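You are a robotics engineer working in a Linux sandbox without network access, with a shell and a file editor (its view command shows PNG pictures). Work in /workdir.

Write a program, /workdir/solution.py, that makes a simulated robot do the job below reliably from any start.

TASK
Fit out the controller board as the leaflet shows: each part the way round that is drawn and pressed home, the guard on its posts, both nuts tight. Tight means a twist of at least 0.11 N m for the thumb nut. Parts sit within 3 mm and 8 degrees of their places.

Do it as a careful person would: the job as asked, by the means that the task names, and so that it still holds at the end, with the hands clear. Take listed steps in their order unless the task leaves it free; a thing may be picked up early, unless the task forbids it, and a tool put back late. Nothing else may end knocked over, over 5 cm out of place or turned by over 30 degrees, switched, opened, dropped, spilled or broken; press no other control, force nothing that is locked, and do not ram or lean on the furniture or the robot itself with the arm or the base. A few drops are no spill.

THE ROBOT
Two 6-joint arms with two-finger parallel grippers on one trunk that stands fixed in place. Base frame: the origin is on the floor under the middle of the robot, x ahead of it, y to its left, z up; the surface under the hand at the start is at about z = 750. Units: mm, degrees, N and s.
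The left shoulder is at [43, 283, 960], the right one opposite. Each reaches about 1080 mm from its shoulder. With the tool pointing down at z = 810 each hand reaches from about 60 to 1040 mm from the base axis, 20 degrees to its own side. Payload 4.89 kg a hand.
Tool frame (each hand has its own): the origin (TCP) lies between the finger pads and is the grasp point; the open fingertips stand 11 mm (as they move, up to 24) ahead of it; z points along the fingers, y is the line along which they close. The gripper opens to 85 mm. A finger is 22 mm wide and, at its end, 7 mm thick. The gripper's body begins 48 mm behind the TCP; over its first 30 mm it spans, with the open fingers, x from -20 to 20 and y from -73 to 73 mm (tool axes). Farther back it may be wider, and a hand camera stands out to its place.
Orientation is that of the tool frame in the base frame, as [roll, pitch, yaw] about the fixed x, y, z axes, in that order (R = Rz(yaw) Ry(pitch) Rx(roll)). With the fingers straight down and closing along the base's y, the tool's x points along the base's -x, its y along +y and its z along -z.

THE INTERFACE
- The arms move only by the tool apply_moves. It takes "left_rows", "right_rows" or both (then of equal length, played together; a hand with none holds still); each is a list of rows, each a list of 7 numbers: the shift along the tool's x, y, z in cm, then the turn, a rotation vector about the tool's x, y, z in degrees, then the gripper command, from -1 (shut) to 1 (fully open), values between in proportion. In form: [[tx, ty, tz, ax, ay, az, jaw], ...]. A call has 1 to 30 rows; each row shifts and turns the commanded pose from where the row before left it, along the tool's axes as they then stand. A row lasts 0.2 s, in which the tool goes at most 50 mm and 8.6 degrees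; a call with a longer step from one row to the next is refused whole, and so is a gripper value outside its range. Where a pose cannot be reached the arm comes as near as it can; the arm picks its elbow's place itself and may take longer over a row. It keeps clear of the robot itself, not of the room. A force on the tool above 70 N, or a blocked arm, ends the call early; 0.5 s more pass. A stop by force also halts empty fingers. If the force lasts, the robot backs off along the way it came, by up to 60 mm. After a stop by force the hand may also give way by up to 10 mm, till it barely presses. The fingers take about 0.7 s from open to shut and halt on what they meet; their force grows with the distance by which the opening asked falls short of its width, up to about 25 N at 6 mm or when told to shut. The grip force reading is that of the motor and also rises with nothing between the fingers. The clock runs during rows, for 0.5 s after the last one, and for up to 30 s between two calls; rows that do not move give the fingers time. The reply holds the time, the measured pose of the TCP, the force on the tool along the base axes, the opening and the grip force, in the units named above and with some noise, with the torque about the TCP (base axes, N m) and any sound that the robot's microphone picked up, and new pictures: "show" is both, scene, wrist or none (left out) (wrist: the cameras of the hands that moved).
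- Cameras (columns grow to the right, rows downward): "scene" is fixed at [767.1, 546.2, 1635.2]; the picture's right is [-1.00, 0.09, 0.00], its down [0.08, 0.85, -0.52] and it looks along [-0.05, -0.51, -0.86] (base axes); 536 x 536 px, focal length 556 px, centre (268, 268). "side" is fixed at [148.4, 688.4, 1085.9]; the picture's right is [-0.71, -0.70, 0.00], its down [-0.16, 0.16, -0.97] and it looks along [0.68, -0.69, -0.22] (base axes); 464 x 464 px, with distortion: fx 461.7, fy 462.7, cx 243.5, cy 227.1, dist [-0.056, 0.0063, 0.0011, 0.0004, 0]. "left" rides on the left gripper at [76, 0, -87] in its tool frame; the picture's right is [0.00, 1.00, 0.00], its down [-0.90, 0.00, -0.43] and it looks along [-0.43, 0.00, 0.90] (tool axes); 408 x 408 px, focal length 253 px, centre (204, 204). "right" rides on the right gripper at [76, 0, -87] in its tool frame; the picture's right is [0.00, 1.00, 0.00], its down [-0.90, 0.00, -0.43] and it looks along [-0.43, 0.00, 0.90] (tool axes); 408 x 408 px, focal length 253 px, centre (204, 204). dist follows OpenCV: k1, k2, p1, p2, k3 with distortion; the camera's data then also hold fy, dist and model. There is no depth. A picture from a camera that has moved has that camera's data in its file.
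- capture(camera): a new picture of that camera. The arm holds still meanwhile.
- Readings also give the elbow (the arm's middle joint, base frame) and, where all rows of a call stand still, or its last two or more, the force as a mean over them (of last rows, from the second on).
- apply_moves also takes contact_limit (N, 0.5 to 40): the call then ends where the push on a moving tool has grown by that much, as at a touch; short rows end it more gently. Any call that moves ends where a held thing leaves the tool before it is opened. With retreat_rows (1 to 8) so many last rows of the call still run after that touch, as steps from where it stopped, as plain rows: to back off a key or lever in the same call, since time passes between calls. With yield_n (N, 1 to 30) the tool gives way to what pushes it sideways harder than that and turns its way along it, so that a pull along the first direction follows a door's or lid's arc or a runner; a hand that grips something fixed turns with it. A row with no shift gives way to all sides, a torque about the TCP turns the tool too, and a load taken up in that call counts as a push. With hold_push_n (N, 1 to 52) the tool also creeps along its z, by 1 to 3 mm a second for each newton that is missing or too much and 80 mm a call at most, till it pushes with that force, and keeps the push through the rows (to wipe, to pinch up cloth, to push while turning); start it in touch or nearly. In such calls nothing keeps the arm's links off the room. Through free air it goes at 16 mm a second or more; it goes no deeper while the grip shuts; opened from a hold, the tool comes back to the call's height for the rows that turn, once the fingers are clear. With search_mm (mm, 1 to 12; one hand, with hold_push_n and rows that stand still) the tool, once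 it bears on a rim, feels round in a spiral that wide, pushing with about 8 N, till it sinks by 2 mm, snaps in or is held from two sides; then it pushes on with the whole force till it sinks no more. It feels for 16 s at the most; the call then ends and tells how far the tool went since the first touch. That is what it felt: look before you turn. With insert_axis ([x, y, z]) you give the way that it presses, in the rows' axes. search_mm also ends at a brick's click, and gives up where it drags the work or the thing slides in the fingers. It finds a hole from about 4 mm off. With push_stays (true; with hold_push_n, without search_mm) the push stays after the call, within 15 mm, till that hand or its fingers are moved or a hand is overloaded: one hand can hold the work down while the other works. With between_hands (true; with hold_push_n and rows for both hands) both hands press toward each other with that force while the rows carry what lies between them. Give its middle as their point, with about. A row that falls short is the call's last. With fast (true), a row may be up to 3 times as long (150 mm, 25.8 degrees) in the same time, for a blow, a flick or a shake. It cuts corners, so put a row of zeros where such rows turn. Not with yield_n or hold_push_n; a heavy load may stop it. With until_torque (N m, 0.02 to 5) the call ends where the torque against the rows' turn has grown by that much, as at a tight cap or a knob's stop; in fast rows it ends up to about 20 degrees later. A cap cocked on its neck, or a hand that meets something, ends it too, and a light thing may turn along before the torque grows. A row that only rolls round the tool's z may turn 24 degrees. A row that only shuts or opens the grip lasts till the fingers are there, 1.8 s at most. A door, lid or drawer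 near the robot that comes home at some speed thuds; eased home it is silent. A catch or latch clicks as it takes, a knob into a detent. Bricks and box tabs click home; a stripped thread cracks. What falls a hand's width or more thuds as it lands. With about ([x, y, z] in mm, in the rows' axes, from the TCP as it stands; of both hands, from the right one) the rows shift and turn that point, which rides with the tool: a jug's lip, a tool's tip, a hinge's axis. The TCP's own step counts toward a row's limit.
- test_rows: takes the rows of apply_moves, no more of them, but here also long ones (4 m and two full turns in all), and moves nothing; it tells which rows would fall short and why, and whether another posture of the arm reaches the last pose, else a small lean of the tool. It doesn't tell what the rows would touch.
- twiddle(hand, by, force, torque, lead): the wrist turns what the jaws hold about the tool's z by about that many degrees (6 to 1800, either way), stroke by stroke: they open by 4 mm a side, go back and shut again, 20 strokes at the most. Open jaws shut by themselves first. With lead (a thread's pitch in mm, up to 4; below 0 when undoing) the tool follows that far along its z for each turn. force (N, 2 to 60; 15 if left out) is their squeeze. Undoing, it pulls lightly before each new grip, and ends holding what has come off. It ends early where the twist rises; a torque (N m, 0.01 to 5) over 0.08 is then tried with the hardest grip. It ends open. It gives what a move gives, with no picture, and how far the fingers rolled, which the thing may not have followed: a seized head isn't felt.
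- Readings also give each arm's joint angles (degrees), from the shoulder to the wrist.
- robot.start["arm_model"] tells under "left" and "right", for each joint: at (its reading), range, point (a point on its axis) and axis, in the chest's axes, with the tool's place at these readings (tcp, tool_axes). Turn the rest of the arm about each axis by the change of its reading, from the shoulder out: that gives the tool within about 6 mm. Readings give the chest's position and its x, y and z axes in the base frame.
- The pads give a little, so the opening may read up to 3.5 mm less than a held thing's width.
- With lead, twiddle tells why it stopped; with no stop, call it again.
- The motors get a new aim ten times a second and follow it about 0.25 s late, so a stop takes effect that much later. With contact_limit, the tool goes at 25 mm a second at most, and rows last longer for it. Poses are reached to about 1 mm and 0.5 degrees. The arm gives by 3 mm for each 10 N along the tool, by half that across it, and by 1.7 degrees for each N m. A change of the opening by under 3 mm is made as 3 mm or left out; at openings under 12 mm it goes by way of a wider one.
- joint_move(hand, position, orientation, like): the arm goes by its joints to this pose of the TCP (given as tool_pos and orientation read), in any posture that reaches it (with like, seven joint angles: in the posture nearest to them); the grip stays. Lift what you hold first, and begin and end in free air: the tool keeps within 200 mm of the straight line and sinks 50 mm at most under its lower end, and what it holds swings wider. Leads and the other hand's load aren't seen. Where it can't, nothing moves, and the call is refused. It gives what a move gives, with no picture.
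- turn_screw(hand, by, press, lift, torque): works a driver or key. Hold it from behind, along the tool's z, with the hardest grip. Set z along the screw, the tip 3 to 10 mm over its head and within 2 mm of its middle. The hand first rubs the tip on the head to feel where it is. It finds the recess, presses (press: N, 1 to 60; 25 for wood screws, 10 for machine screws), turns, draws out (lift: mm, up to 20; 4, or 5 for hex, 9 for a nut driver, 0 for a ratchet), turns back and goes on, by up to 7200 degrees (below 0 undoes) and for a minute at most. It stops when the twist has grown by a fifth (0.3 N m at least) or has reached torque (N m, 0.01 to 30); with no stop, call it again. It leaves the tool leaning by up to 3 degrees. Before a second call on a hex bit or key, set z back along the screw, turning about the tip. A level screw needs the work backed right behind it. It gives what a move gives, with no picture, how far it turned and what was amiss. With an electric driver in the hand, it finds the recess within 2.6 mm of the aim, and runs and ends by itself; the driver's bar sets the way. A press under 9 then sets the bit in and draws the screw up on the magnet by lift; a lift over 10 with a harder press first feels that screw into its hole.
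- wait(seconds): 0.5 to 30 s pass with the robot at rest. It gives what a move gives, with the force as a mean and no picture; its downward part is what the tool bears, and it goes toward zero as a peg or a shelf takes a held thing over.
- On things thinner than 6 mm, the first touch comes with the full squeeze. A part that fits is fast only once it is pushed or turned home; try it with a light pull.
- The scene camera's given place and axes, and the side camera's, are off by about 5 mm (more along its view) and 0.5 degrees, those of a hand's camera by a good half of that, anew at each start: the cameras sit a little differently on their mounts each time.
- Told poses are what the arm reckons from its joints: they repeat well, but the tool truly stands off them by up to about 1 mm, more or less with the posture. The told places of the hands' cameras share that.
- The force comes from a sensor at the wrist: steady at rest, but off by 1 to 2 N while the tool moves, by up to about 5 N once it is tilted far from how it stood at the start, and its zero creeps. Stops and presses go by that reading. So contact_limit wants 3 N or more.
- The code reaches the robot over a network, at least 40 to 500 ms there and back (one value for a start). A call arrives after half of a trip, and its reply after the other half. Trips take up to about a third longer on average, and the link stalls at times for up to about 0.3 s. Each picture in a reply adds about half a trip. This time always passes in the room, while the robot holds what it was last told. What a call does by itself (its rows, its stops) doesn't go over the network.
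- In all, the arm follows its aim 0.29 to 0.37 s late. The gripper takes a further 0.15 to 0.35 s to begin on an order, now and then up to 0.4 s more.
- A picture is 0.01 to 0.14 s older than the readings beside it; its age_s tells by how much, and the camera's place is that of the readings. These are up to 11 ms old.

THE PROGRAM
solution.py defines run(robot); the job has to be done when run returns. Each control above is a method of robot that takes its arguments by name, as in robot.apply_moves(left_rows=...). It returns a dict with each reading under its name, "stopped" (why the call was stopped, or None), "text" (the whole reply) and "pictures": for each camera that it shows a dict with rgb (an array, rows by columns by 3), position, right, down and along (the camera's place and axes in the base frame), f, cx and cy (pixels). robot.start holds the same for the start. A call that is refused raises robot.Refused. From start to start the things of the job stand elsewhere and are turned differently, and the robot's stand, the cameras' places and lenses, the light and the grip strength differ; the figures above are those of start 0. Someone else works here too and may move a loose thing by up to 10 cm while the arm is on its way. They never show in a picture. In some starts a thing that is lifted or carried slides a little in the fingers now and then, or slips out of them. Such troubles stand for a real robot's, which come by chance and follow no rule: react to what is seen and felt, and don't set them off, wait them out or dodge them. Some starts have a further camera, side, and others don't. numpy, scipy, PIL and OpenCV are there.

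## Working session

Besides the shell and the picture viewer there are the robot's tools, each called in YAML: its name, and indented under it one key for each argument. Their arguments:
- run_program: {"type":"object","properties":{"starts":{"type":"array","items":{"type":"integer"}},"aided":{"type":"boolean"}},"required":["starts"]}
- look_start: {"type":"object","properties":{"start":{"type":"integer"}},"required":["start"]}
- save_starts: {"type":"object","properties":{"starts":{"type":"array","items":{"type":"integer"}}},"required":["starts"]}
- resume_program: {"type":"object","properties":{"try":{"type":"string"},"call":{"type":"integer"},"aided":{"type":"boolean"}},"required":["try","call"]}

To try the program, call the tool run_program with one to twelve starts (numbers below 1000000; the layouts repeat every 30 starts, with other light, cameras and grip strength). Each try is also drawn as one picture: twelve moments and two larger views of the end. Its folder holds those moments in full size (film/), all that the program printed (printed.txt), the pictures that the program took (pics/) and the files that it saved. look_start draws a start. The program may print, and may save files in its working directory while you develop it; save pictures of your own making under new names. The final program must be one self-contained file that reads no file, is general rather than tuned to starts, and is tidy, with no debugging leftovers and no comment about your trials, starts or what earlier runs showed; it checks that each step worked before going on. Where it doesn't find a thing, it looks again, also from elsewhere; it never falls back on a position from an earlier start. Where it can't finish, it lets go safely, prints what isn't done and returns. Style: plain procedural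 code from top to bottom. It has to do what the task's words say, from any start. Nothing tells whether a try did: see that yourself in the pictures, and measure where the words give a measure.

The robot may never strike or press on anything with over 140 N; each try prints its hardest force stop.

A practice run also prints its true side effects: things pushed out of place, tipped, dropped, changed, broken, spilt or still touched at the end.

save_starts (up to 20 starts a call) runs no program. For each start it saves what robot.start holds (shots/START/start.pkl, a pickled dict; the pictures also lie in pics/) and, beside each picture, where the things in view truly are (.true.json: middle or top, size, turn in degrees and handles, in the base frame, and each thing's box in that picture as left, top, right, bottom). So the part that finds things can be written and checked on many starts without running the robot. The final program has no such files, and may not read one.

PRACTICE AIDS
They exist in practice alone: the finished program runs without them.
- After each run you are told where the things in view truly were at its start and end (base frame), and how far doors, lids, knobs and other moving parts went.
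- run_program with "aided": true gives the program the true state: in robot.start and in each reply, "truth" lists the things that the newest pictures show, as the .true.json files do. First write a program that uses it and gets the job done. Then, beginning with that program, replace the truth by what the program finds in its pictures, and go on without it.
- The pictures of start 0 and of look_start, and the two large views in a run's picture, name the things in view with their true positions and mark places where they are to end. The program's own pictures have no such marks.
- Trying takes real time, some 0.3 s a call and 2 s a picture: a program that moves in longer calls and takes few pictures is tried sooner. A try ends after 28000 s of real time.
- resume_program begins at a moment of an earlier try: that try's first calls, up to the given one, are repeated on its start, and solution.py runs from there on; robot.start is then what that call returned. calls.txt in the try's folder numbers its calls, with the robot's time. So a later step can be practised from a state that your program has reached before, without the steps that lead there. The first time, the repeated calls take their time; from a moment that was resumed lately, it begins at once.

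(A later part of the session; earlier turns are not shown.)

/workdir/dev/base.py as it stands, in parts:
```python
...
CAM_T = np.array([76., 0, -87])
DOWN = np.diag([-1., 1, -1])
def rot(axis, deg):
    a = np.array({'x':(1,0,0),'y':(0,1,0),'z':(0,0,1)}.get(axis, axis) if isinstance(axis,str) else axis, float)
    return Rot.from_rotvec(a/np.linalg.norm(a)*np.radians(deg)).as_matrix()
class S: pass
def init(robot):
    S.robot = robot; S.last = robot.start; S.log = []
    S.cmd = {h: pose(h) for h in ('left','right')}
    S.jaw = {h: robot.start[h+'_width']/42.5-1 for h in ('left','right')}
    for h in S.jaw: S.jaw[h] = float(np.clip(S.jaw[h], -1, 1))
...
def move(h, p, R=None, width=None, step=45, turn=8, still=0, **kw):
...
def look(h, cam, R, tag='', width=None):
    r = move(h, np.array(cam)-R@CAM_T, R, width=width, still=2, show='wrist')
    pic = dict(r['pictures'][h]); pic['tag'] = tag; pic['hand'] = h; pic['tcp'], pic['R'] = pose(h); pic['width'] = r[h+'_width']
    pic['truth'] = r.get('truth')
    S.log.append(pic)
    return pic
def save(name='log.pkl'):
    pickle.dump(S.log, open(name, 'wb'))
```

View /workdir/pics/a.png

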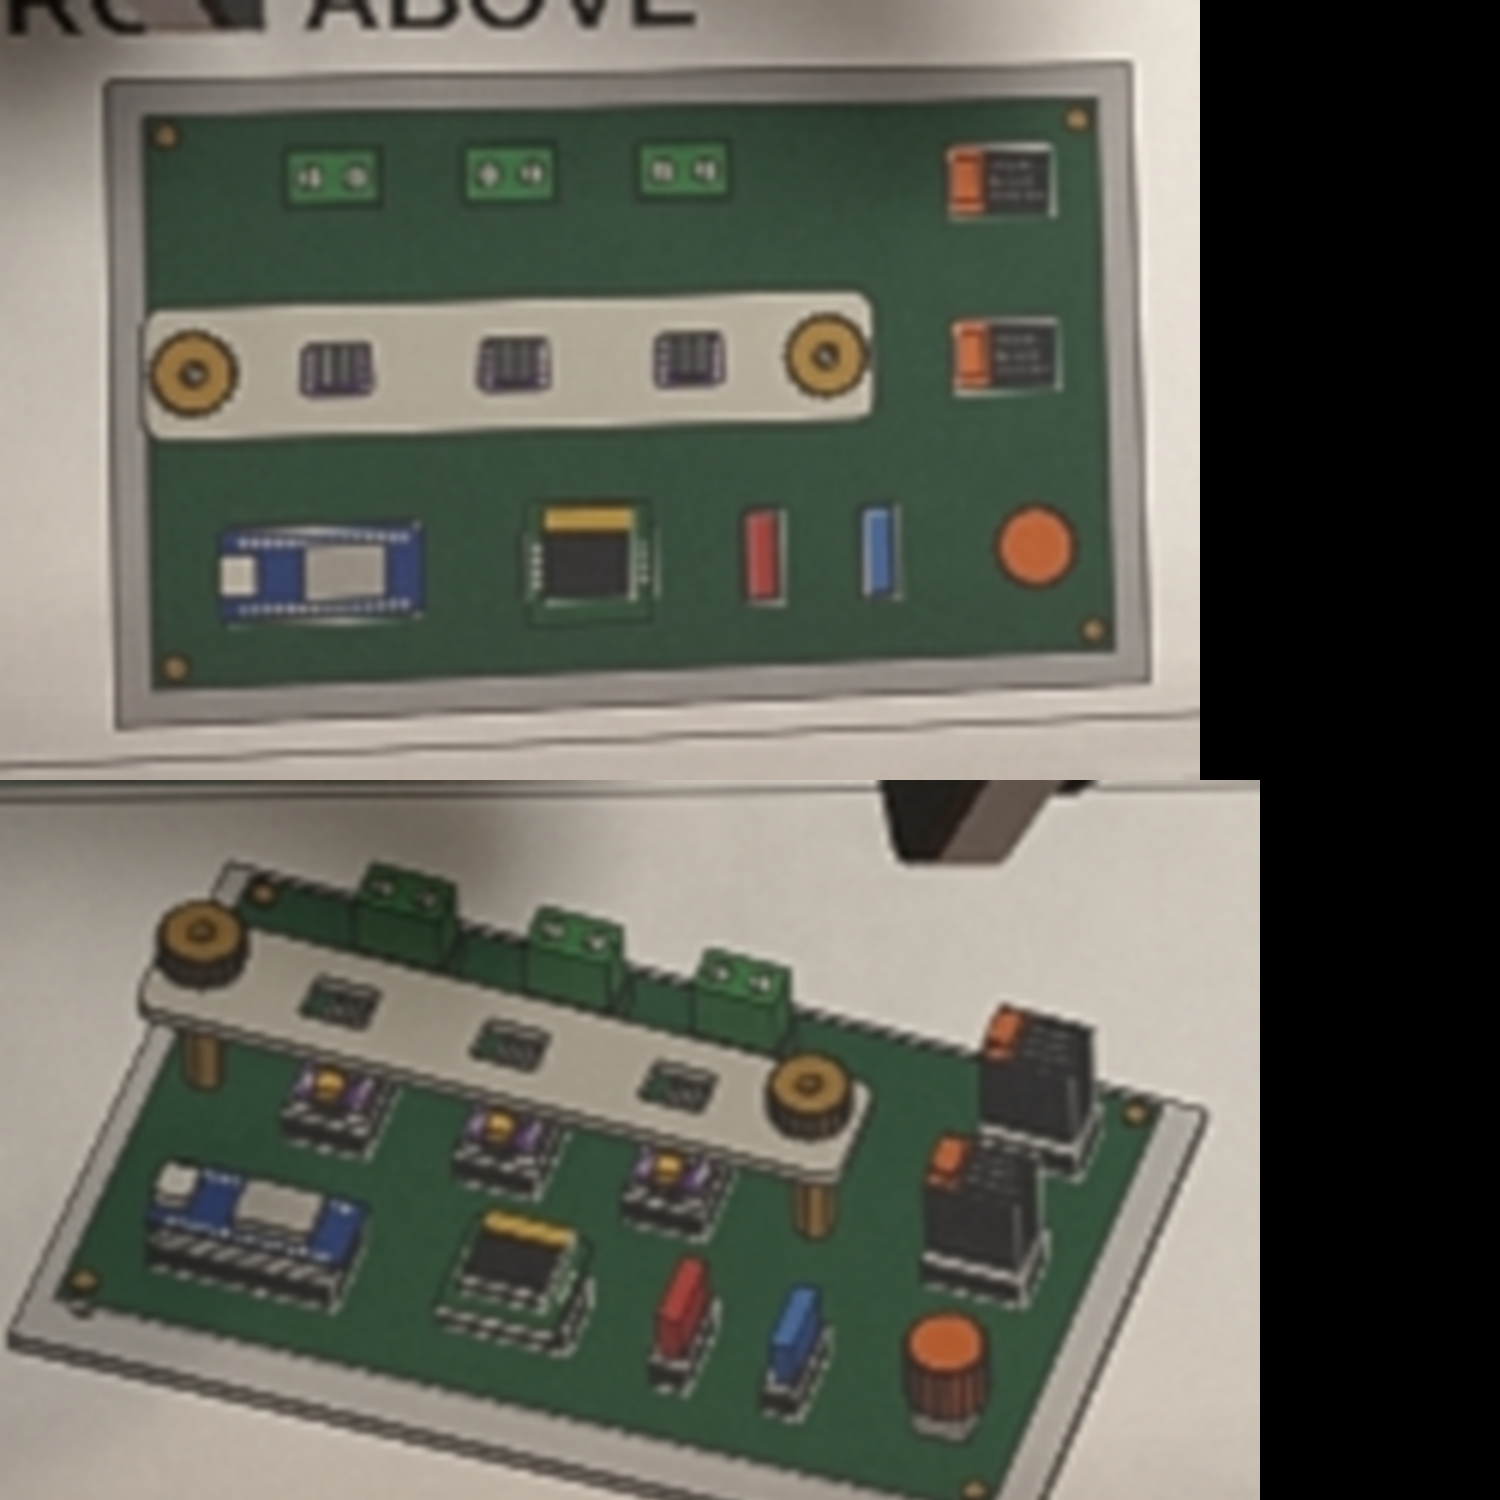

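View /workdir/pics/b.png

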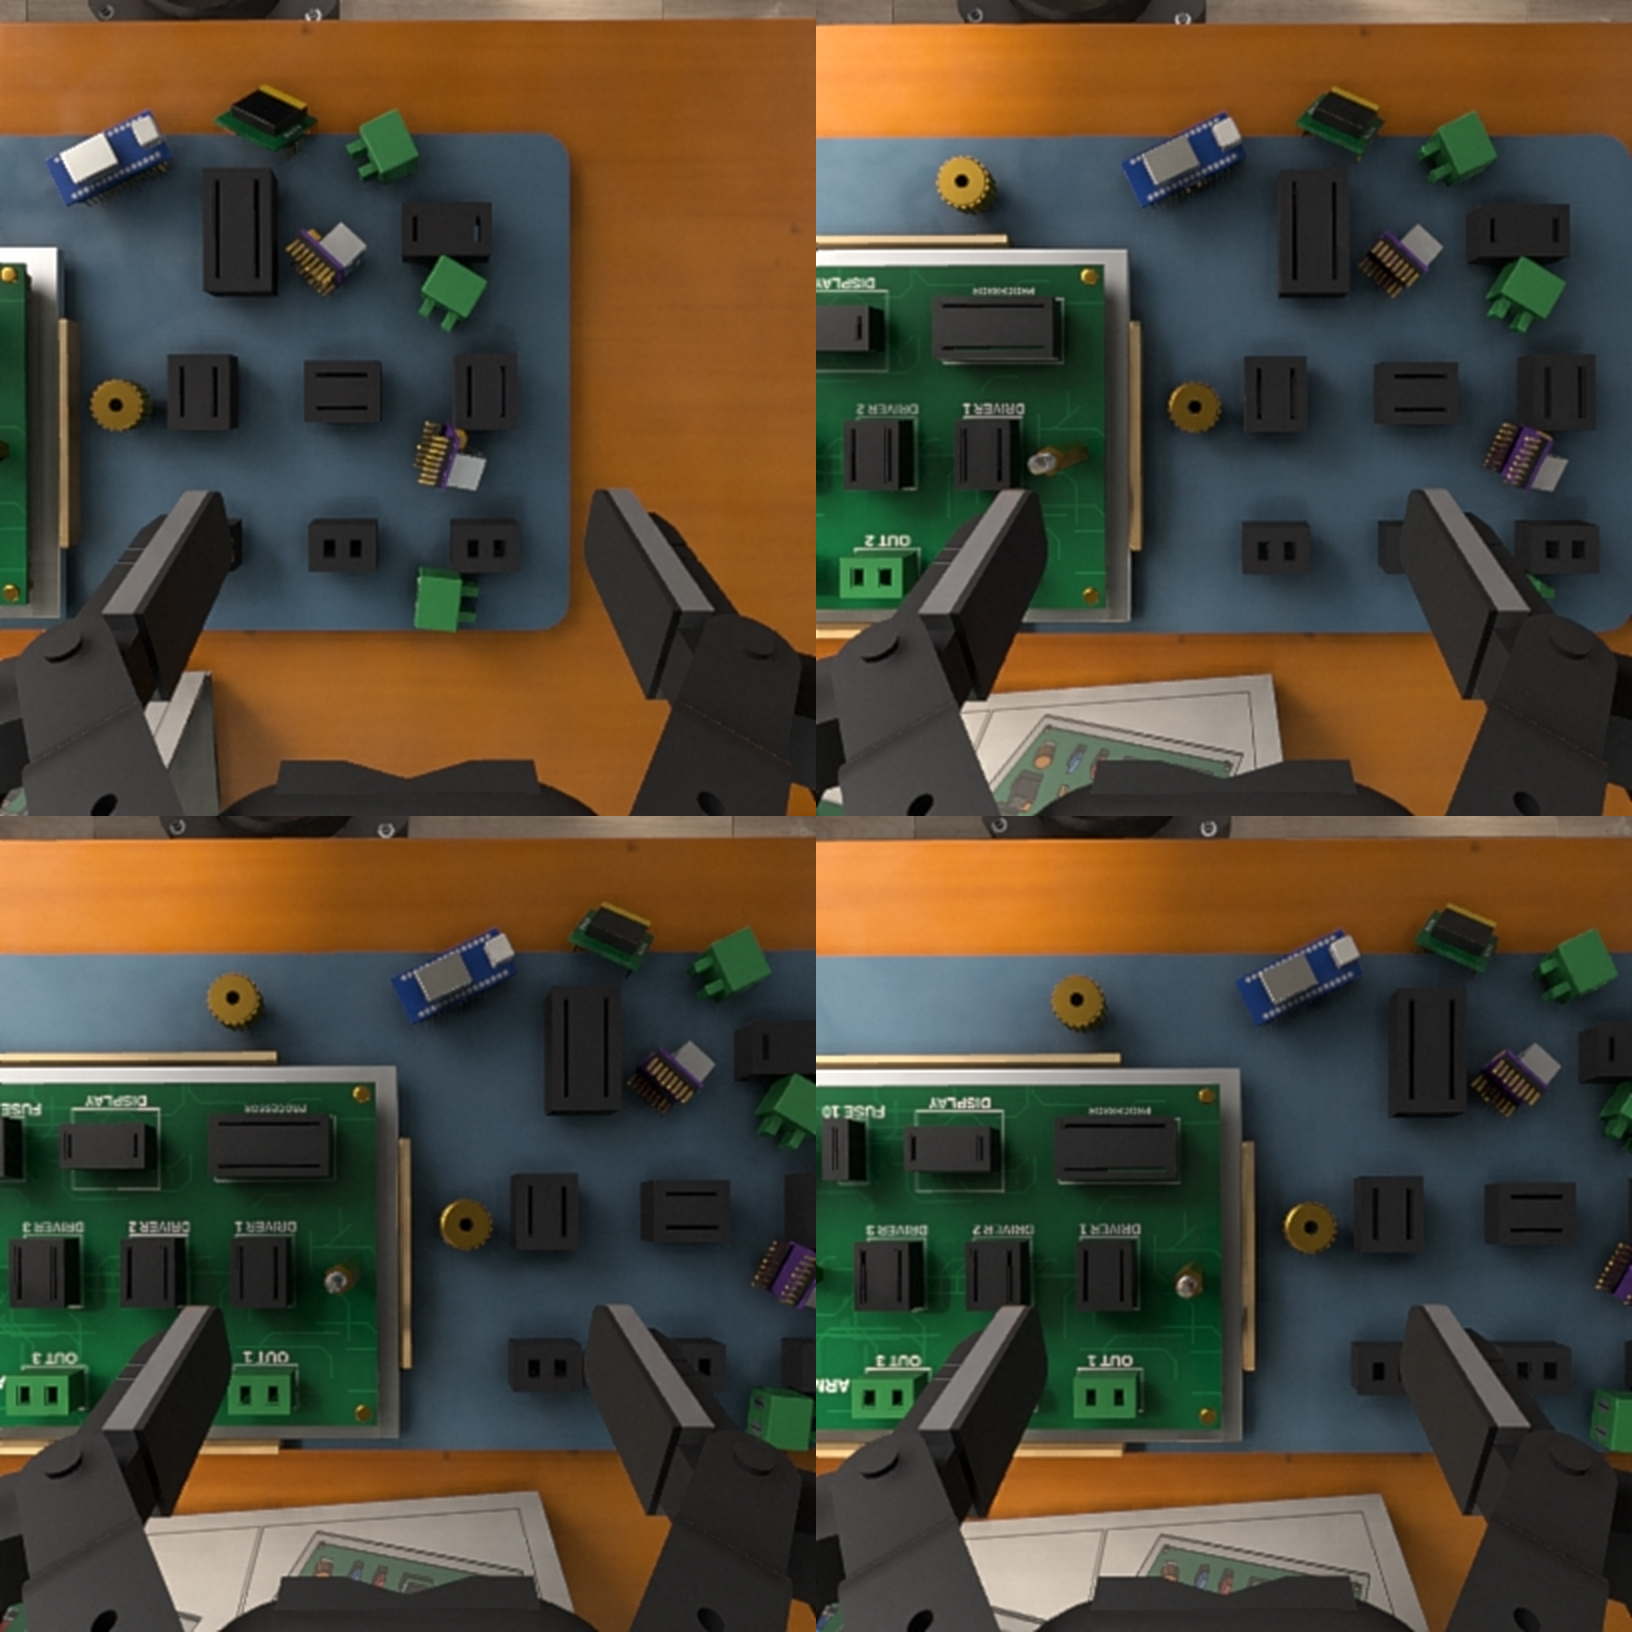

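```bash
cd /workdir; cat > /tmp/t.py <<'E'
import pickle,numpy as np
from scipy.spatial.transform import Rotation as Rot
np.set_printoptions(precision=3,suppress=True,linewidth=200)
def zero(m):
    P=np.array(m['point'],float);A=np.array(m['axis'],float);t=np.array(m['tcp']);T=np.array(m['tool_axes']).T
    for j in range(6,-1,-1):
        if not A[j].any(): continue
        R=Rot.from_rotvec(-A[j]/np.linalg.norm(A[j])*np.radians(m['at'][j])).as_matrix()
        P[j+1:]=(P[j+1:]-P[j])@R.T+P[j];A[j+1:]=A[j+1:]@R.T;t=R@(t-P[j])+P[j];T=R@T
    return P,A,t,T
for i in range(30):
    d=pickle.load(open(f'shots/{i}/start.pkl','rb'))
    for h in('left','right'):
        P,A,t,T=zero(d['arm_model'][h])
        if i==0: print(P,A,t,T,sep='\n')
        elif h=='left' and i%4==3: print(i,P[0],P[3],t)
E
python3 /tmp/t.py
```

```text
[[ 60.    420.      0.   ]
 [ 60.024 282.036   0.   ]
 [ 60.024 282.036   0.   ]
 [ 60.011 412.982 424.989]
 [ 60.046 412.944 816.938]
 [ 60.107 285.97  816.938]
 [160.071 185.962 816.924]]
[[ 0.  0. -1.]
 [-0.  1.  0.]
 [ 0.  0.  0.]
 [-0.  1.  0.]
 [ 0. -1. -0.]
 [ 1.  0. -0.]
 [-0.  1.  0.]]
[160.061  43.962 816.922]
[[-1. -0.  0.]
 [-0.  0. -1.]
 [ 0. -1. -0.]]
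[[  60.    -420.       0.   ]
 [  59.965 -281.986    0.   ]
 [  59.965 -281.986    0.   ]
 [  59.976 -412.981  425.016]
 [  59.951 -412.962  817.045]
 [  59.969 -286.056  817.045]
 [ 159.956 -186.063  817.099]]
[[ 0.  0.  1.]
 [ 0.  1.  0.]
 [ 0.  0.  0.]
 [ 0.  1.  0.]
 [-0. -1. -0.]
 [-1.  0. -0.]
 [ 0.  1.  0.]]
[159.963 -43.963 817.149]
[[-1.  0.  0.]
 [ 0. -0.  1.]
 [ 0.  1.  0.]]
3 [ 60. 420.   0.] [ 60.057 412.987 425.032] [160.043  43.934 817.084]
7 [ 60. 420.   0.] [ 60.011 413.031 425.01 ] [160.138  44.026 816.934]
11 [ 60. 420.   0.] [ 59.99  412.963 425.029] [159.923  43.956 817.   ]
15 [ 60. 420.   0.] [ 60.018 413.029 425.022] [160.143  43.896 816.956]
19 [ 60. 420.   0.] [ 59.932 412.962 424.968] [159.806  43.994 817.042]
23 [ 60. 420.   0.] [ 59.991 413.021 424.964] [160.007  43.964 816.947]
27 [ 60. 420.   0.] [ 59.987 412.956 424.966] [159.945  43.934 816.95 ]
```

```bash
cd /workdir; cat >> dev/base.py <<'E'
def joints(h, p, R, flip=1):
    s = 1 if h == 'left' else -1
    M = np.array([1., s, 1]); z = R[:, 2]*M; x = R[:, 0]*M
    w = (np.array(p)*M - 242*z) - [60, 420, 960]
    r = np.hypot(w[0], w[1])
    if r < 200: return None
    yaw = np.arctan2(w[1], w[0]) + np.arcsin(134/r)
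    er = np.array([np.cos(yaw), np.sin(yaw), 0]); el = np.array([-er[1], er[0], 0])
    a = np.cross(z, el)*flip; sn = np.linalg.norm(a)
    if sn < 1e-3: return None
    a /= sn
    q6 = np.degrees(np.arctan2(sn*flip, -z@el))
    c = w - 100*a; u, v = c@er, c[2]; d = np.hypot(u, v)
    k = (d*d - 425**2 - 392**2)/(2*425*392)
    if abs(k) > 1: return None
    q4 = np.arccos(k)
    q2 = np.arctan2(u, v) - np.arctan2(392*np.sin(q4), 425+392*k)
    q5 = (np.degrees(q2+q4-np.arctan2(-a[2], a@er))+76) % 360 - 76
    q7 = np.degrees(np.arctan2(np.cross(-a, x)@-z, -a@x))
    return np.array([-np.degrees(yaw), np.degrees(q2), np.degrees(q4), q5, q6, q7])
def frame(z, x):
    z = np.array(z, float); z /= np.linalg.norm(z); x = np.array(x, float); x -= z*(x@z); x /= np.linalg.norm(x)
    return np.column_stack([x, np.cross(z, x), z])
def aim(along, up):
    """tool orientation whose camera looks along `along`, with the picture's top toward `up`"""
    return frame(along, up)@rot('y', 25.43)
E
cat > /tmp/t.py <<'E'
exec(open('dev/base.py').read())
np.set_printoptions(precision=1,suppress=True,linewidth=200)
print(joints('left',[565.6, 221.8, 1080.9],DOWN),joints('right',[679.2, -311.4, 1077.2],DOWN))
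print(joints('left',[934.8, -79.9, 899.1],rot('y', -44)@DOWN))
print(aim([.4294,0,-.9032],[-1,0,0]))
for h,s in(('left',1),('right',-1)):
  for t in (0,30,45,60,75,90):
    print(h,t,[joints(h,[x,0,850],rot('x',-s*t)@DOWN) for x in (600,750,850)])
E
python3 /tmp/t.py
```

```text
[ 7.1  5.3 93.6 98.9 90.   7.1] [-2.4 17.1 79.8 96.9 90.  -2.4]
[ 26.4  70.1  34.2 145.2 108.   19.6]
[[-1.  0. -0.]
 [ 0.  1.  0.]
 [ 0.  0. -1.]]
left 0 [array([ 26.6,  35. ,  88.5, 123.5,  90. ,  26.6]), array([ 21.8,  50.8,  59.6, 110.4,  90. ,  21.8]), array([19.4, 67.8, 26.3, 94.1, 90. , 19.4])]
left 30 [array([ 16.4,  32.1, 102.7, 144.1,  61.3,  18.8]), array([ 13.2,  46.4,  75.4, 129.3,  60.9,  15.1]), array([ 11.6,  59.1,  50.2, 116. ,  60.7,  13.3])]
left 45 [array([ 11.7,  34.4, 107.6, 153.6,  46.2,  16.4]), array([  9.3,  47.6,  80.5, 137.2,  45.7,  13.1]), array([  8.2,  59.3,  56.5, 123.8,  45.6,  11.5])]
left 60 [array([  7.9,  39.6, 110.5, 163.5,  30.9,  15.5]), array([  6.3,  51.1,  83.4, 145.1,  30.6,  12.4]), array([  5.5,  61.8,  60. , 131.1,  30.5,  10.9])]
left 75 [array([  5.5,  48.1, 110.2, 177.9,  15.9,  20.3]), array([  4.3,  57.3,  83.4, 156.4,  15.6,  16.2]), array([  3.8,  67. ,  60.2, 141. ,  15.5,  14.3])]
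left 90 [array([  4.6,  69.3,  87.4, 246.7,   4.6,  90. ]), array([  3.6,  81.3,  53.2, 224.5,   3.6,  90. ]), None]
right 0 [array([ 26.6,  35. ,  88.5, 123.5,  90. ,  26.6]), array([ 21.8,  50.8,  59.6, 110.4,  90. ,  21.8]), array([19.4, 67.8, 26.3, 94.1, 90. , 19.4])]
right 30 [array([ 16.4,  32.1, 102.7, 144.1,  61.3,  18.8]), array([ 13.2,  46.4,  75.4, 129.3,  60.9,  15.1]), array([ 11.6,  59.1,  50.2, 116. ,  60.7,  13.3])]
right 45 [array([ 11.7,  34.4, 107.6, 153.6,  46.2,  16.4]), array([  9.3,  47.6,  80.5, 137.2,  45.7,  13.1]), array([  8.2,  59.3,  56.5, 123.8,  45.6,  11.5])]
right 60 [array([  7.9,  39.6, 110.5, 163.5,  30.9,  15.5]), array([  6.3,  51.1,  83.4, 145.1,  30.6,  12.4]), array([  5.5,  61.8,  60. , 131.1,  30.5,  10.9])]
right 75 [array([  5.5,  48.1, 110.2, 177.9,  15.9,  20.3]), array([  4.3,  57.3,  83.4, 156.4,  15.6,  16.2]), array([  3.8,  67. ,  60.2, 141. ,  15.5,  14.3])]
right 90 [array([  4.6,  69.3,  87.4, 246.7,   4.6,  90. ]), array([  3.6,  81.3,  53.2, 224.5,   3.6,  90. ]), None]
```

```bash
cd /workdir; cat dev/base.py - > solution.py <<'E'
def run(robot):
    init(robot)
    t0=time.time()
    P=np.array([520,-60,920.])
    move('right',P,DOWN)
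    R=aim([0,-1,0],[0,0,-1])
    print(joints('left',P+[0,150,30],R))
    look('left',P+[-20,260,70],R,'xz')
    move('right',P,rot('z',-90)@DOWN)
    look('left',P+[0,260,70],R,'yz85')
    for w in (60,40,20,0):
        move('right',P,width=w,still=5)
        print(w,S.last['right_width'],S.last['right_gripper_force'])
        look('left',P+[0,170,30],R,'yz%d'%w)
    move('right',P,width=20,still=5)
    move('right',P,DOWN)
    look('left',P+[-20,170,30],R,'xz20')
    # approach test
    Rr=rot('x',45)@rot('z',90)@DOWN
    move('left',P+[0,200,100],rot('x',-45)@DOWN,width=20)
    move('right',P,Rr,width=20)
    Rl=rot('x',-45)@DOWN
    C=P+Rr[:,2]*24
    for d in (100,60,45,35,30,27):
        r=move('left',C-Rl[:,2]*(d+10),Rl,step=10,still=2,contact_limit=6,show='wrist' if d<36 else 'none')
        print(d,S.cmd['left'][0].round(1),r['left_tool_pos'],r['left_wrist_force'],r['stopped'],[l for l in r['text'].split('\n') if ':' not in l[:22]])
    robot.capture(camera='side')
    save()
E
```

```text
(no output)
```

run_program:
  starts: [0]

```text
start 0: the program ran to its end; ended at 56 s after 24 calls; force stops 0; side effects: none; picture: runs/005_start0/film.png
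truly, at the start (base frame, mm): driver guard middle [815.0, -175.0, 768.0], turned 0.0 degrees; processor module middle [714.0, 240.0, 761.0], turned -64.0 degrees; display module middle [700.0, 300.0, 760.0], turned 61.0 degrees; driver module middle [717.0, -29.0, 761.0], turned 35.0 degrees; driver module middle [751.0, 324.0, 761.0], turned 137.0 degrees; driver module middle [829.0, 372.0, 764.0], turned 24.0 degrees; terminal plug middle [885.0, 370.0, 760.0], turned -6.0 degrees; terminal plug middle [711.0, 345.0, 760.0], turned -155.0 degrees; terminal plug middle [767.0, 371.0, 760.0], turned -121.0 degrees; red fuse middle [886.0, -125.0, 757.0], turned 28.0 degrees; blue fuse middle [794.0, -126.0, 757.0], turned 20.0 degrees; relay middle [864.0, -45.0, 762.0], turned -127.0 degrees; relay middle [888.0, -229.0, 760.0], turned 86.0 degrees; speed knob middle [835.0, -130.0, 762.0], turned 116.0 degrees; thumb nut middle [809.0, 244.0, 760.0], turned -47.0 degrees; thumb nut middle [723.0, 156.0, 760.0], turned -15.0 degrees
truly, at the end (base frame, mm): driver guard middle [815.0, -175.0, 768.0], turned 0.0 degrees; processor module middle [714.0, 240.0, 761.0], turned -64.0 degrees; display module middle [700.0, 300.0, 760.0], turned 61.0 degrees; driver module middle [717.0, -29.0, 761.0], turned 35.0 degrees; driver module middle [751.0, 324.0, 761.0], turned 137.0 degrees; driver module middle [829.0, 372.0, 764.0], turned 24.0 degrees; terminal plug middle [885.0, 370.0, 760.0], turned -6.0 degrees; terminal plug middle [711.0, 345.0, 760.0], turned -155.0 degrees; terminal plug middle [767.0, 371.0, 760.0], turned -121.0 degrees; red fuse middle [886.0, -125.0, 757.0], turned 28.0 degrees; blue fuse middle [794.0, -126.0, 757.0], turned 20.0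 degrees; relay middle [864.0, -45.0, 762.0], turned -127.0 degrees; relay middle [888.0, -229.0, 760.0], turned 86.0 degrees; speed knob middle [835.0, -130.0, 762.0], turned 116.0 degrees; thumb nut middle [809.0, 244.0, 760.0], turned -47.0 degrees; thumb nut middle [723.0, 156.0, 760.0], turned -15.0 degrees
[ -2.8271247   14.98198453 126.40919196 135.46889657  25.57627027
 -96.56030062]
60 60.0 0.0
40 40.0 0.0
20 20.0 0.0
0 0.0 19.1
100 [520.   34.8 980.8] [520.0, 34.5, 981.0] [-0.2, 0.8, 1.2] None ["left joints allow a turn about the tool's z of: [180.0, -160.0]"]
60 [520.    6.5 952.5] [519.6, 6.4, 952.3] [-0.2, 0.6, 1.6] None ["left joints allow a turn about the tool's z of: [190.0, -150.0]"]
45 [520.   -4.1 941.9] [519.9, -4.1, 942.2] [-0.6, 1.1, 2.1] None ["left joints allow a turn about the tool's z of: [190.0, -150.0]"]
35 [520.  -11.2 934.8] [520.4, -11.3, 935.0] [-0.2, 0.6, 1.9] None ["left joints allow a turn about the tool's z of: [190.0, -150.0]"]
30 [520.  -14.7 931.3] [519.8, -14.7, 931.1] [-0.2, 1.0, 1.9] None ["left joints allow a turn about the tool's z of: [190.0, -150.0]"]
27 [520.  -16.9 929.2] [519.7, -16.8, 929.0] [-0.1, 0.6, 2.1] None ["left joints allow a turn about the tool's z of: [190.0, -150.0]"]
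```

```bash
cd /workdir; cat > dev/mont.py <<'E'
import sys,pickle,glob
import numpy as np
from PIL import Image
def mont(ims,cols,out,scale=1):
    ims=[Image.fromarray(np.ascontiguousarray(i)) if not isinstance(i,Image.Image) else i for i in ims]
    ims=[i.resize((int(i.width*scale),int(i.height*scale)),Image.BICUBIC) for i in ims]
    w=max(i.width for i in ims);h=max(i.height for i in ims)
    W=Image.new('RGB',(w*cols,h*((len(ims)+cols-1)//cols)))
    for k,i in enumerate(ims): W.paste(i,(w*(k%cols),h*(k//cols)))
    W.save(out)
E
python3 -c "
import sys;sys.path.insert(0,'dev')
from mont import *
L=pickle.load(open('runs/005_start0/log.pkl','rb'))
f=sorted(glob.glob('runs/005_start0/pics/*.png'))
mont([p['rgb'][::-1,::-1] for p in L]+[Image.open(x).convert('RGB') for x in f[-2:]],3,'pics/a.png',1.2)
"
```

```text
(no output)
```

View /workdir/pics/a.png

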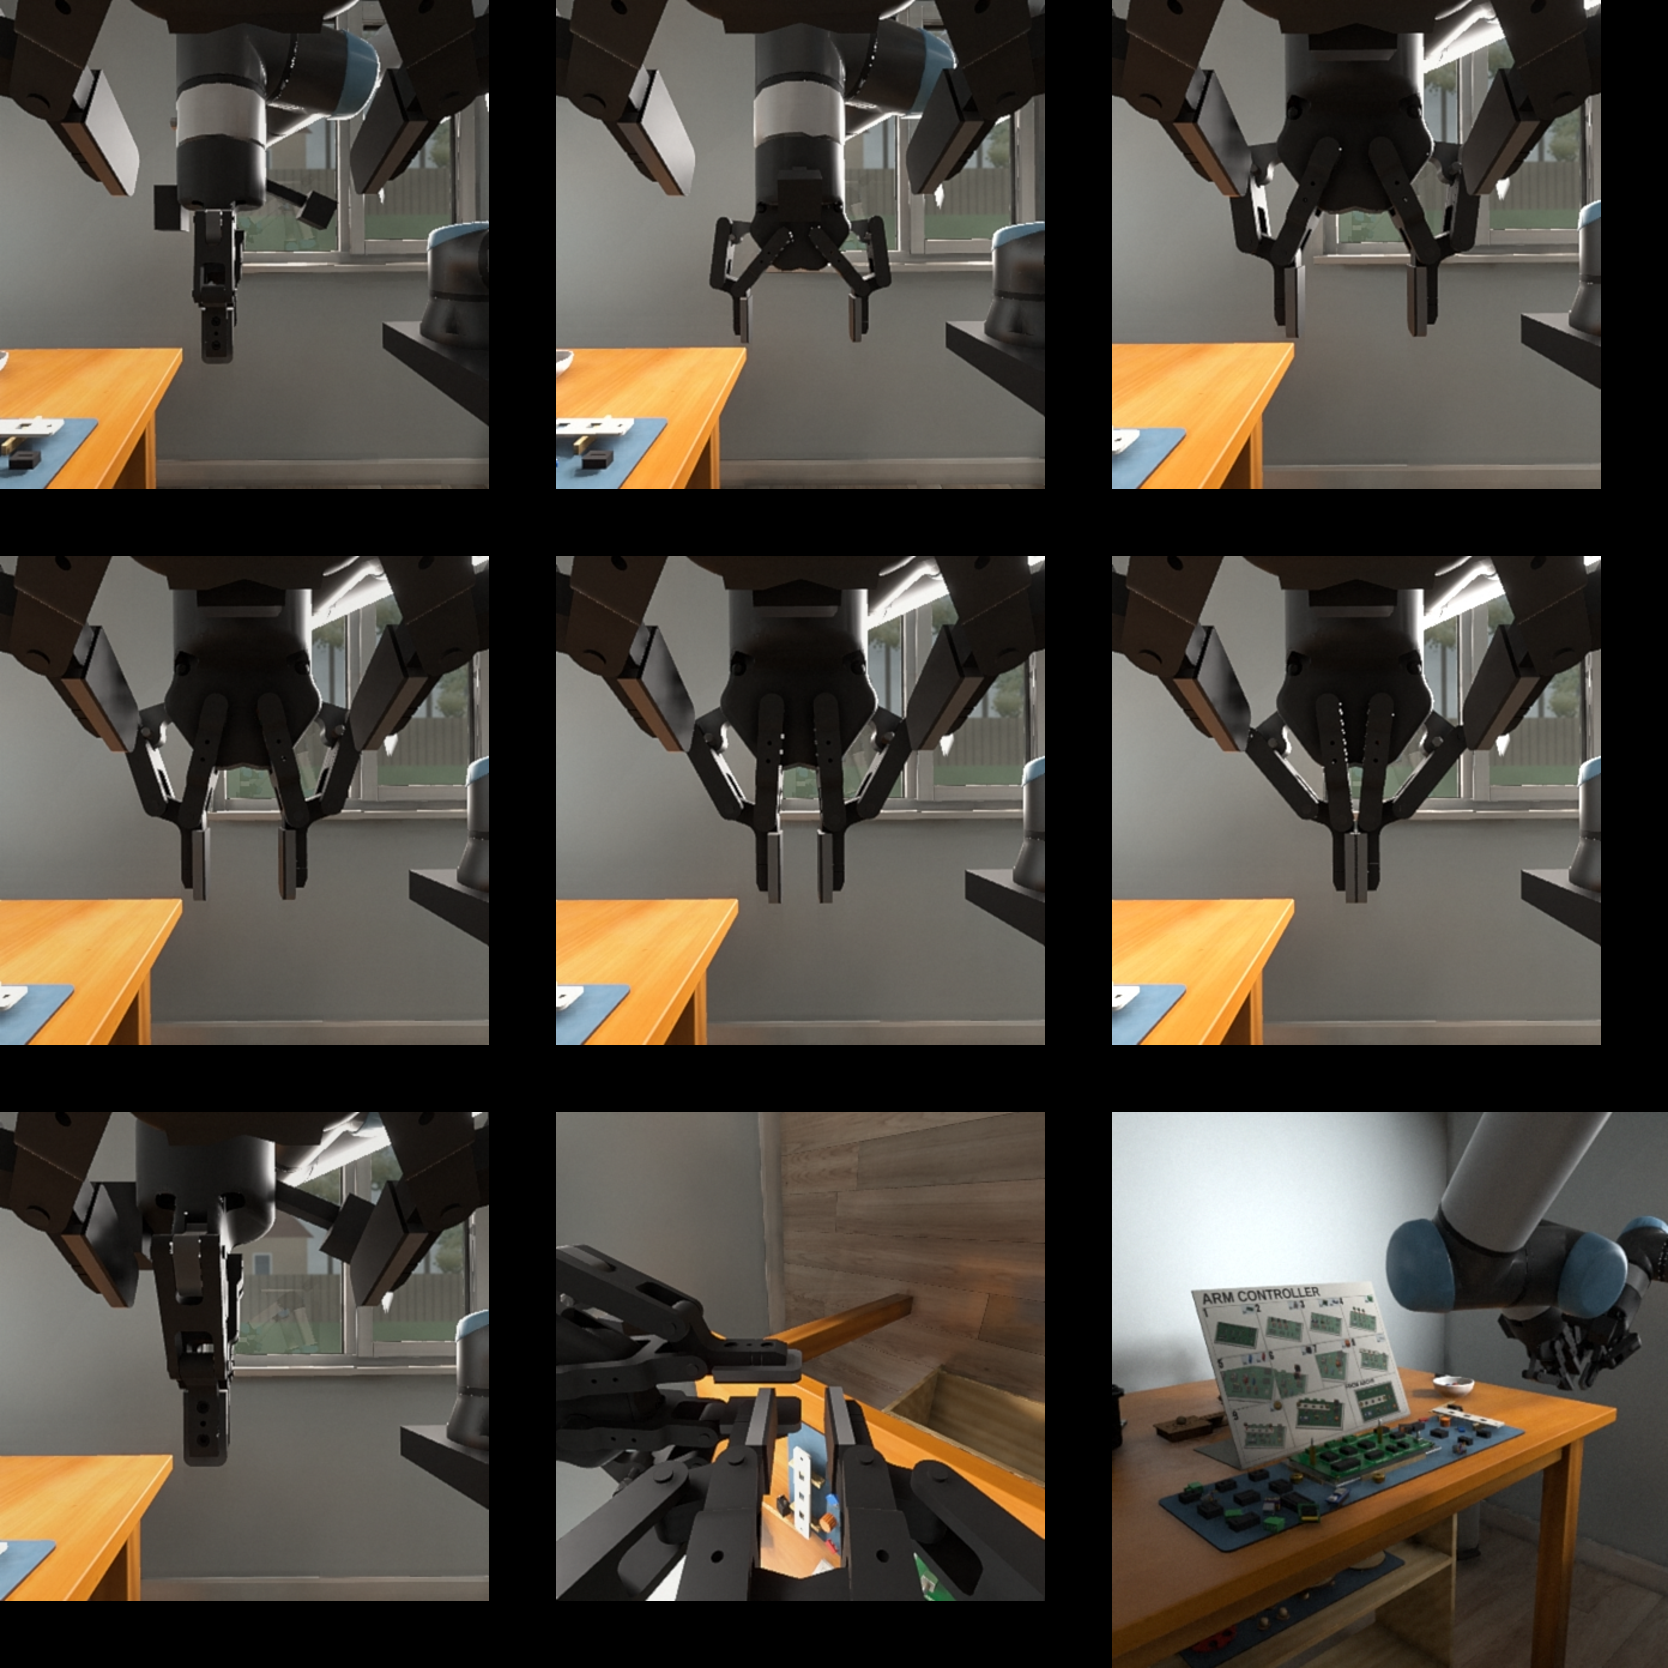

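```bash
cd /workdir; cat dev/base.py - > solution.py <<'E'
def run(robot):
    init(robot)
    T=robot.start['truth']
    g=np.array([t for t in T if t['name']=='driver guard'][0]['centre'])
    S.log.append({'truth':T,'start':robot.start['pictures']})
    for h,s in (('left',1),('right',-1)):
        o='right' if s==1 else 'left'
        move(o,[520,-s*420,1000],DOWN)
        ys=[y for y in g[1]+np.arange(-60,720,110) if y*s>-60]
        for dx,z,seq in ((-85,975,ys),(10,975,ys[::-1])):
            for y in seq:
                c=np.array([g[0]+dx,y,z]); R=DOWN
                for k in range(30):
                    q=joints(h,c-R@CAM_T,R)
                    if q is not None and q[2]>15 and (c-R@CAM_T)[0]<g[0]+95: break
                    c[0]-=5
                look(h,c,R,'survey')
        b=g+[10,260,0]
        for yaw in (-70,0,70):
            R=rot('z',yaw)@DOWN
            p=np.array([b[0]-30,b[1]+s*50,850])+R[:,0]*-20
            q=joints(h,p,R)
            if q is not None and q[2]>15: look(h,p+R@CAM_T,R,'board')
        move(h,[520,s*420,1000],DOWN)
    save()
E
```

```text
(no output)
```

run_program:
  starts: [5,9,13,19]
  aided: true

```text
start 5: the program ran to its end; ended at 65 s after 28 calls; force stops 0; side effects: none; picture: runs/006_start5/film.png
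truly, at the start (base frame, mm): driver guard middle [665.0, -225.0, 768.0], turned 0.0 degrees; processor module middle [592.0, 240.0, 766.0], turned 0.0 degrees; display module middle [754.0, 318.0, 759.0], turned 152.0 degrees; driver module middle [680.0, 307.0, 761.0], turned -179.0 degrees; driver module middle [650.0, 371.0, 761.0], turned 135.0 degrees; driver module middle [697.0, 378.0, 760.0], turned 148.0 degrees; terminal plug middle [684.0, 259.0, 760.0], turned 96.0 degrees; terminal plug middle [709.0, 194.0, 760.0], turned -124.0 degrees; terminal plug middle [642.0, 306.0, 760.0], turned -68.0 degrees; red fuse middle [575.0, 114.0, 757.0], turned -11.0 degrees; blue fuse middle [666.0, -184.0, 757.0], turned -5.0 degrees; relay middle [547.0, -159.0, 761.0], turned -60.0 degrees; relay middle [602.0, -270.0, 762.0], turned 127.0 degrees; speed knob middle [552.0, 165.0, 762.0], turned -176.0 degrees; thumb nut middle [546.0, 329.0, 759.0], turned 23.0 degrees; thumb nut middle [555.0, -21.0, 760.0], turned -56.0 degrees
truly, at the end (base frame, mm): driver guard middle [665.0, -225.0, 768.0], turned 0.0 degrees; processor module middle [592.0, 240.0, 766.0], turned 0.0 degrees; display module middle [754.0, 318.0, 759.0], turned 152.0 degrees; driver module middle [680.0, 307.0, 761.0], turned -179.0 degrees; driver module middle [650.0, 371.0, 761.0], turned 135.0 degrees; driver module middle [697.0, 378.0, 760.0], turned 148.0 degrees; terminal plug middle [684.0, 259.0, 760.0], turned 96.0 degrees; terminal plug middle [709.0, 194.0, 760.0], turned -124.0 degrees; terminal plug middle [642.0, 306.0, 760.0], turned -68.0 degrees; red fuse middle [575.0, 114.0, 757.0], turned -11.0 degrees; blue fuse middle [666.0, -184.0, 757.0], turned -5.0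 degrees; relay middle [547.0, -159.0, 761.0], turned -60.0 degrees; relay middle [602.0, -270.0, 762.0], turned 127.0 degrees; speed knob middle [552.0, 165.0, 762.0], turned -176.0 degrees; thumb nut middle [546.0, 329.0, 759.0], turned 23.0 degrees; thumb nut middle [555.0, -21.0, 760.0], turned -56.0 degrees

start 9: the program ran to its end; ended at 60 s after 28 calls; force stops 0; side effects: none; picture: runs/006_start9/film.png
truly, at the start (base frame, mm): driver guard middle [765.0, -225.0, 768.0], turned 0.0 degrees; processor module middle [647.0, -29.0, 761.0], turned 14.0 degrees; display module middle [656.0, 337.0, 759.0], turned -172.0 degrees; driver module middle [817.0, 358.0, 761.0], turned -177.0 degrees; driver module middle [707.0, 364.0, 761.0], turned -89.0 degrees; driver module middle [711.0, 273.0, 761.0], turned 58.0 degrees; terminal plug middle [664.0, 11.0, 760.0], turned -46.0 degrees; terminal plug middle [860.0, 374.0, 756.0], turned 108.0 degrees; terminal plug middle [861.0, 265.0, 758.0], turned 140.0 degrees; red fuse middle [848.0, -273.0, 754.0], turned -25.0 degrees; blue fuse middle [680.0, -154.0, 757.0], turned 21.0 degrees; relay middle [641.0, -90.0, 760.0], turned -32.0 degrees; relay middle [698.0, -91.0, 762.0], turned 169.0 degrees; speed knob middle [668.0, 66.0, 762.0], turned 140.0 degrees; thumb nut middle [660.0, 287.0, 760.0], turned 175.0 degrees; thumb nut middle [656.0, 178.0, 760.0], turned -48.0 degrees
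truly, at the end (base frame, mm): driver guard middle [765.0, -225.0, 768.0], turned 0.0 degrees; processor module middle [647.0, -29.0, 761.0], turned 14.0 degrees; display module middle [656.0, 337.0, 759.0], turned -172.0 degrees; driver module middle [817.0, 358.0, 761.0], turned -177.0 degrees; driver module middle [707.0, 364.0, 761.0], turned -89.0 degrees; driver module middle [711.0, 273.0, 761.0], turned 58.0 degrees; terminal plug middle [664.0, 11.0, 760.0], turned -46.0 degrees; terminal plug middle [860.0, 374.0, 756.0], turned 108.0 degrees; terminal plug middle [861.0, 265.0, 758.0], turned 140.0 degrees; red fuse middle [848.0, -273.0, 754.0], turned -25.0 degrees; blue fuse middle [680.0, -154.0, 757.0], turned 21.0 degrees; relay middle [641.0, -90.0, 760.0], turned -32.0 degrees; relay middle [698.0, -91.0, 762.0], turned 169.0 degrees; speed knob middle [668.0, 66.0, 762.0], turned 140.0 degrees; thumb nut middle [660.0, 287.0, 760.0], turned 175.0 degrees; thumb nut middle [656.0, 178.0, 760.0], turned -48.0 degrees

start 13: the program ran to its end; ended at 61 s after 28 calls; force stops 0; side effects: none; picture: runs/006_start13/film.png
truly, at the start (base frame, mm): driver guard middle [665.0, -125.0, 768.0], turned 0.0 degrees; processor module middle [559.0, 77.0, 761.0], turned 32.0 degrees; display module middle [680.0, 463.0, 761.0], turned 170.0 degrees; driver module middle [732.0, 3.0, 761.0], turned -2.0 degrees; driver module middle [730.0, 471.0, 761.0], turned 134.0 degrees; driver module middle [679.0, 381.0, 761.0], turned -173.0 degrees; terminal plug middle [637.0, 403.0, 760.0], turned -146.0 degrees; terminal plug middle [570.0, 464.0, 760.0], turned 149.0 degrees; terminal plug middle [758.0, 412.0, 759.0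], turned 44.0 degrees; red fuse middle [712.0, -73.0, 757.0], turned 13.0 degrees; blue fuse middle [543.0, -170.0, 755.0], turned -169.0 degrees; relay middle [666.0, -78.0, 762.0], turned -101.0 degrees; relay middle [664.0, -178.0, 761.0], turned -46.0 degrees; speed knob middle [562.0, 301.0, 762.0], turned -24.0 degrees; thumb nut middle [545.0, 169.0, 758.0], turned -77.0 degrees; thumb nut middle [596.0, 7.0, 760.0], turned 83.0 degrees
truly, at the end (base frame, mm): driver guard middle [665.0, -125.0, 768.0], turned 0.0 degrees; processor module middle [559.0, 77.0, 761.0], turned 32.0 degrees; display module middle [680.0, 463.0, 761.0], turned 170.0 degrees; driver module middle [732.0, 3.0, 761.0], turned -2.0 degrees; driver module middle [730.0, 471.0, 761.0], turned 134.0 degrees; driver module middle [679.0, 381.0, 761.0], turned -173.0 degrees; terminal plug middle [637.0, 403.0, 760.0], turned -146.0 degrees; terminal plug middle [570.0, 464.0, 760.0], turned 149.0 degrees; terminal plug middle [758.0, 412.0, 759.0], turned 44.0 degrees; red fuse middle [712.0, -73.0, 757.0], turned 13.0 degrees; blue fuse middle [543.0, -170.0, 755.0], turned -169.0 degrees; relay middle [666.0, -78.0, 762.0], turned -101.0 degrees; relay middle [664.0, -178.0, 761.0], turned -46.0 degrees; speed knob middle [562.0, 301.0, 762.0], turned -24.0 degrees; thumb nut middle [545.0, 169.0, 758.0], turned -77.0 degrees; thumb nut middle [596.0, 7.0, 760.0], turned 83.0 degrees

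start 19: the program ran to its end; ended at 62 s after 28 calls; force stops 0; side effects: none; picture: runs/006_start19/film.png
truly, at the start (base frame, mm): driver guard middle [715.0, -175.0, 768.0], turned 0.0 degrees; processor module middle [559.0, 257.0, 757.0], turned 88.0 degrees; display module middle [645.0, 329.0, 761.0], turned 31.0 degrees; driver module middle [806.0, 303.0, 760.0], turned -30.0 degrees; driver module middle [674.0, 380.0, 761.0], turned 166.0 degrees; driver module middle [725.0, 428.0, 759.0], turned 90.0 degrees; terminal plug middle [782.0, 407.0, 760.0], turned 35.0 degrees; terminal plug middle [605.0, 47.0, 760.0], turned -161.0 degrees; terminal plug middle [592.0, 389.0, 758.0], turned -56.0 degrees; red fuse middle [706.0, -49.0, 757.0], turned -10.0 degrees; blue fuse middle [744.0, -112.0, 757.0], turned 30.0 degrees; relay middle [689.0, 245.0, 762.0], turned 21.0 degrees; relay middle [601.0, -81.0, 762.0], turned 165.0 degrees; speed knob middle [595.0, 308.0, 761.0], turned 62.0 degrees; thumb nut middle [614.0, 183.0, 760.0], turned -144.0 degrees; thumb nut middle [662.0, -50.0, 760.0], turned -16.0 degrees
truly, at the end (base frame, mm): driver guard middle [715.0, -175.0, 768.0], turned 0.0 degrees; processor module middle [559.0, 257.0, 757.0], turned 88.0 degrees; display module middle [645.0, 329.0, 761.0], turned 31.0 degrees; driver module middle [806.0, 303.0, 760.0], turned -30.0 degrees; driver module middle [674.0, 380.0, 761.0], turned 166.0 degrees; driver module middle [725.0, 428.0, 759.0], turned 90.0 degrees; terminal plug middle [782.0, 407.0, 760.0], turned 35.0 degrees; terminal plug middle [605.0, 47.0, 760.0], turned -161.0 degrees; terminal plug middle [592.0, 389.0, 758.0], turned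 -56.0 degrees; red fuse middle [706.0, -49.0, 757.0], turned -10.0 degrees; blue fuse middle [744.0, -112.0, 757.0], turned 30.0 degrees; relay middle [689.0, 245.0, 762.0], turned 21.0 degrees; relay middle [601.0, -81.0, 762.0], turned 165.0 degrees; speed knob middle [595.0, 308.0, 761.0], turned 62.0 degrees; thumb nut middle [614.0, 183.0, 760.0], turned -144.0 degrees; thumb nut middle [662.0, -50.0, 760.0], turned -16.0 degrees
```

```bash
cd /workdir; ls -d runs/*; ls -la --time-style=full-iso runs/*/log.pkl
```

```text
runs/003_start1
runs/004_start0
runs/005_start0
runs/006_start13
runs/006_start19
runs/006_start5
runs/006_start9
-rw-r--r-- 1 agent agent  9040090 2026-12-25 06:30:00.965842947 +0000 runs/004_start0/log.pkl
-rw-r--r-- 1 agent agent  3499780 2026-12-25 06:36:07.662288925 +0000 runs/005_start0/log.pkl
-rw-r--r-- 1 agent agent 14564768 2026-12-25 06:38:48.741819246 +0000 runs/006_start13/log.pkl
-rw-r--r-- 1 agent agent 14564768 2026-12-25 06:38:50.057819187 +0000 runs/006_start19/log.pkl
-rw-r--r-- 1 agent agent 14564768 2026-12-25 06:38:56.557818895 +0000 runs/006_start5/log.pkl
-rw-r--r-- 1 agent agent 14564768 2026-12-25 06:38:54.469818988 +0000 runs/006_start9/log.pkl
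```

```bash
cd /workdir; df -h . | tail -1; python3 -c "
import sys;sys.path.insert(0,'dev')
from mont import *
ims=[]
for s,ks in ((5,(2,4,13)),(9,(1,4,14)),(13,(3,5,17)),(19,(2,4,15))):
    L=pickle.load(open(f'runs/006_start{s}/log.pkl','rb'))[1:]
    ims+=[L[k]['rgb'][:300] for k in ks]
mont(ims,3,'pics/a.png',1.5)
"
```

```text
/dev/vda        252G  1.6G   80G   2% /
```

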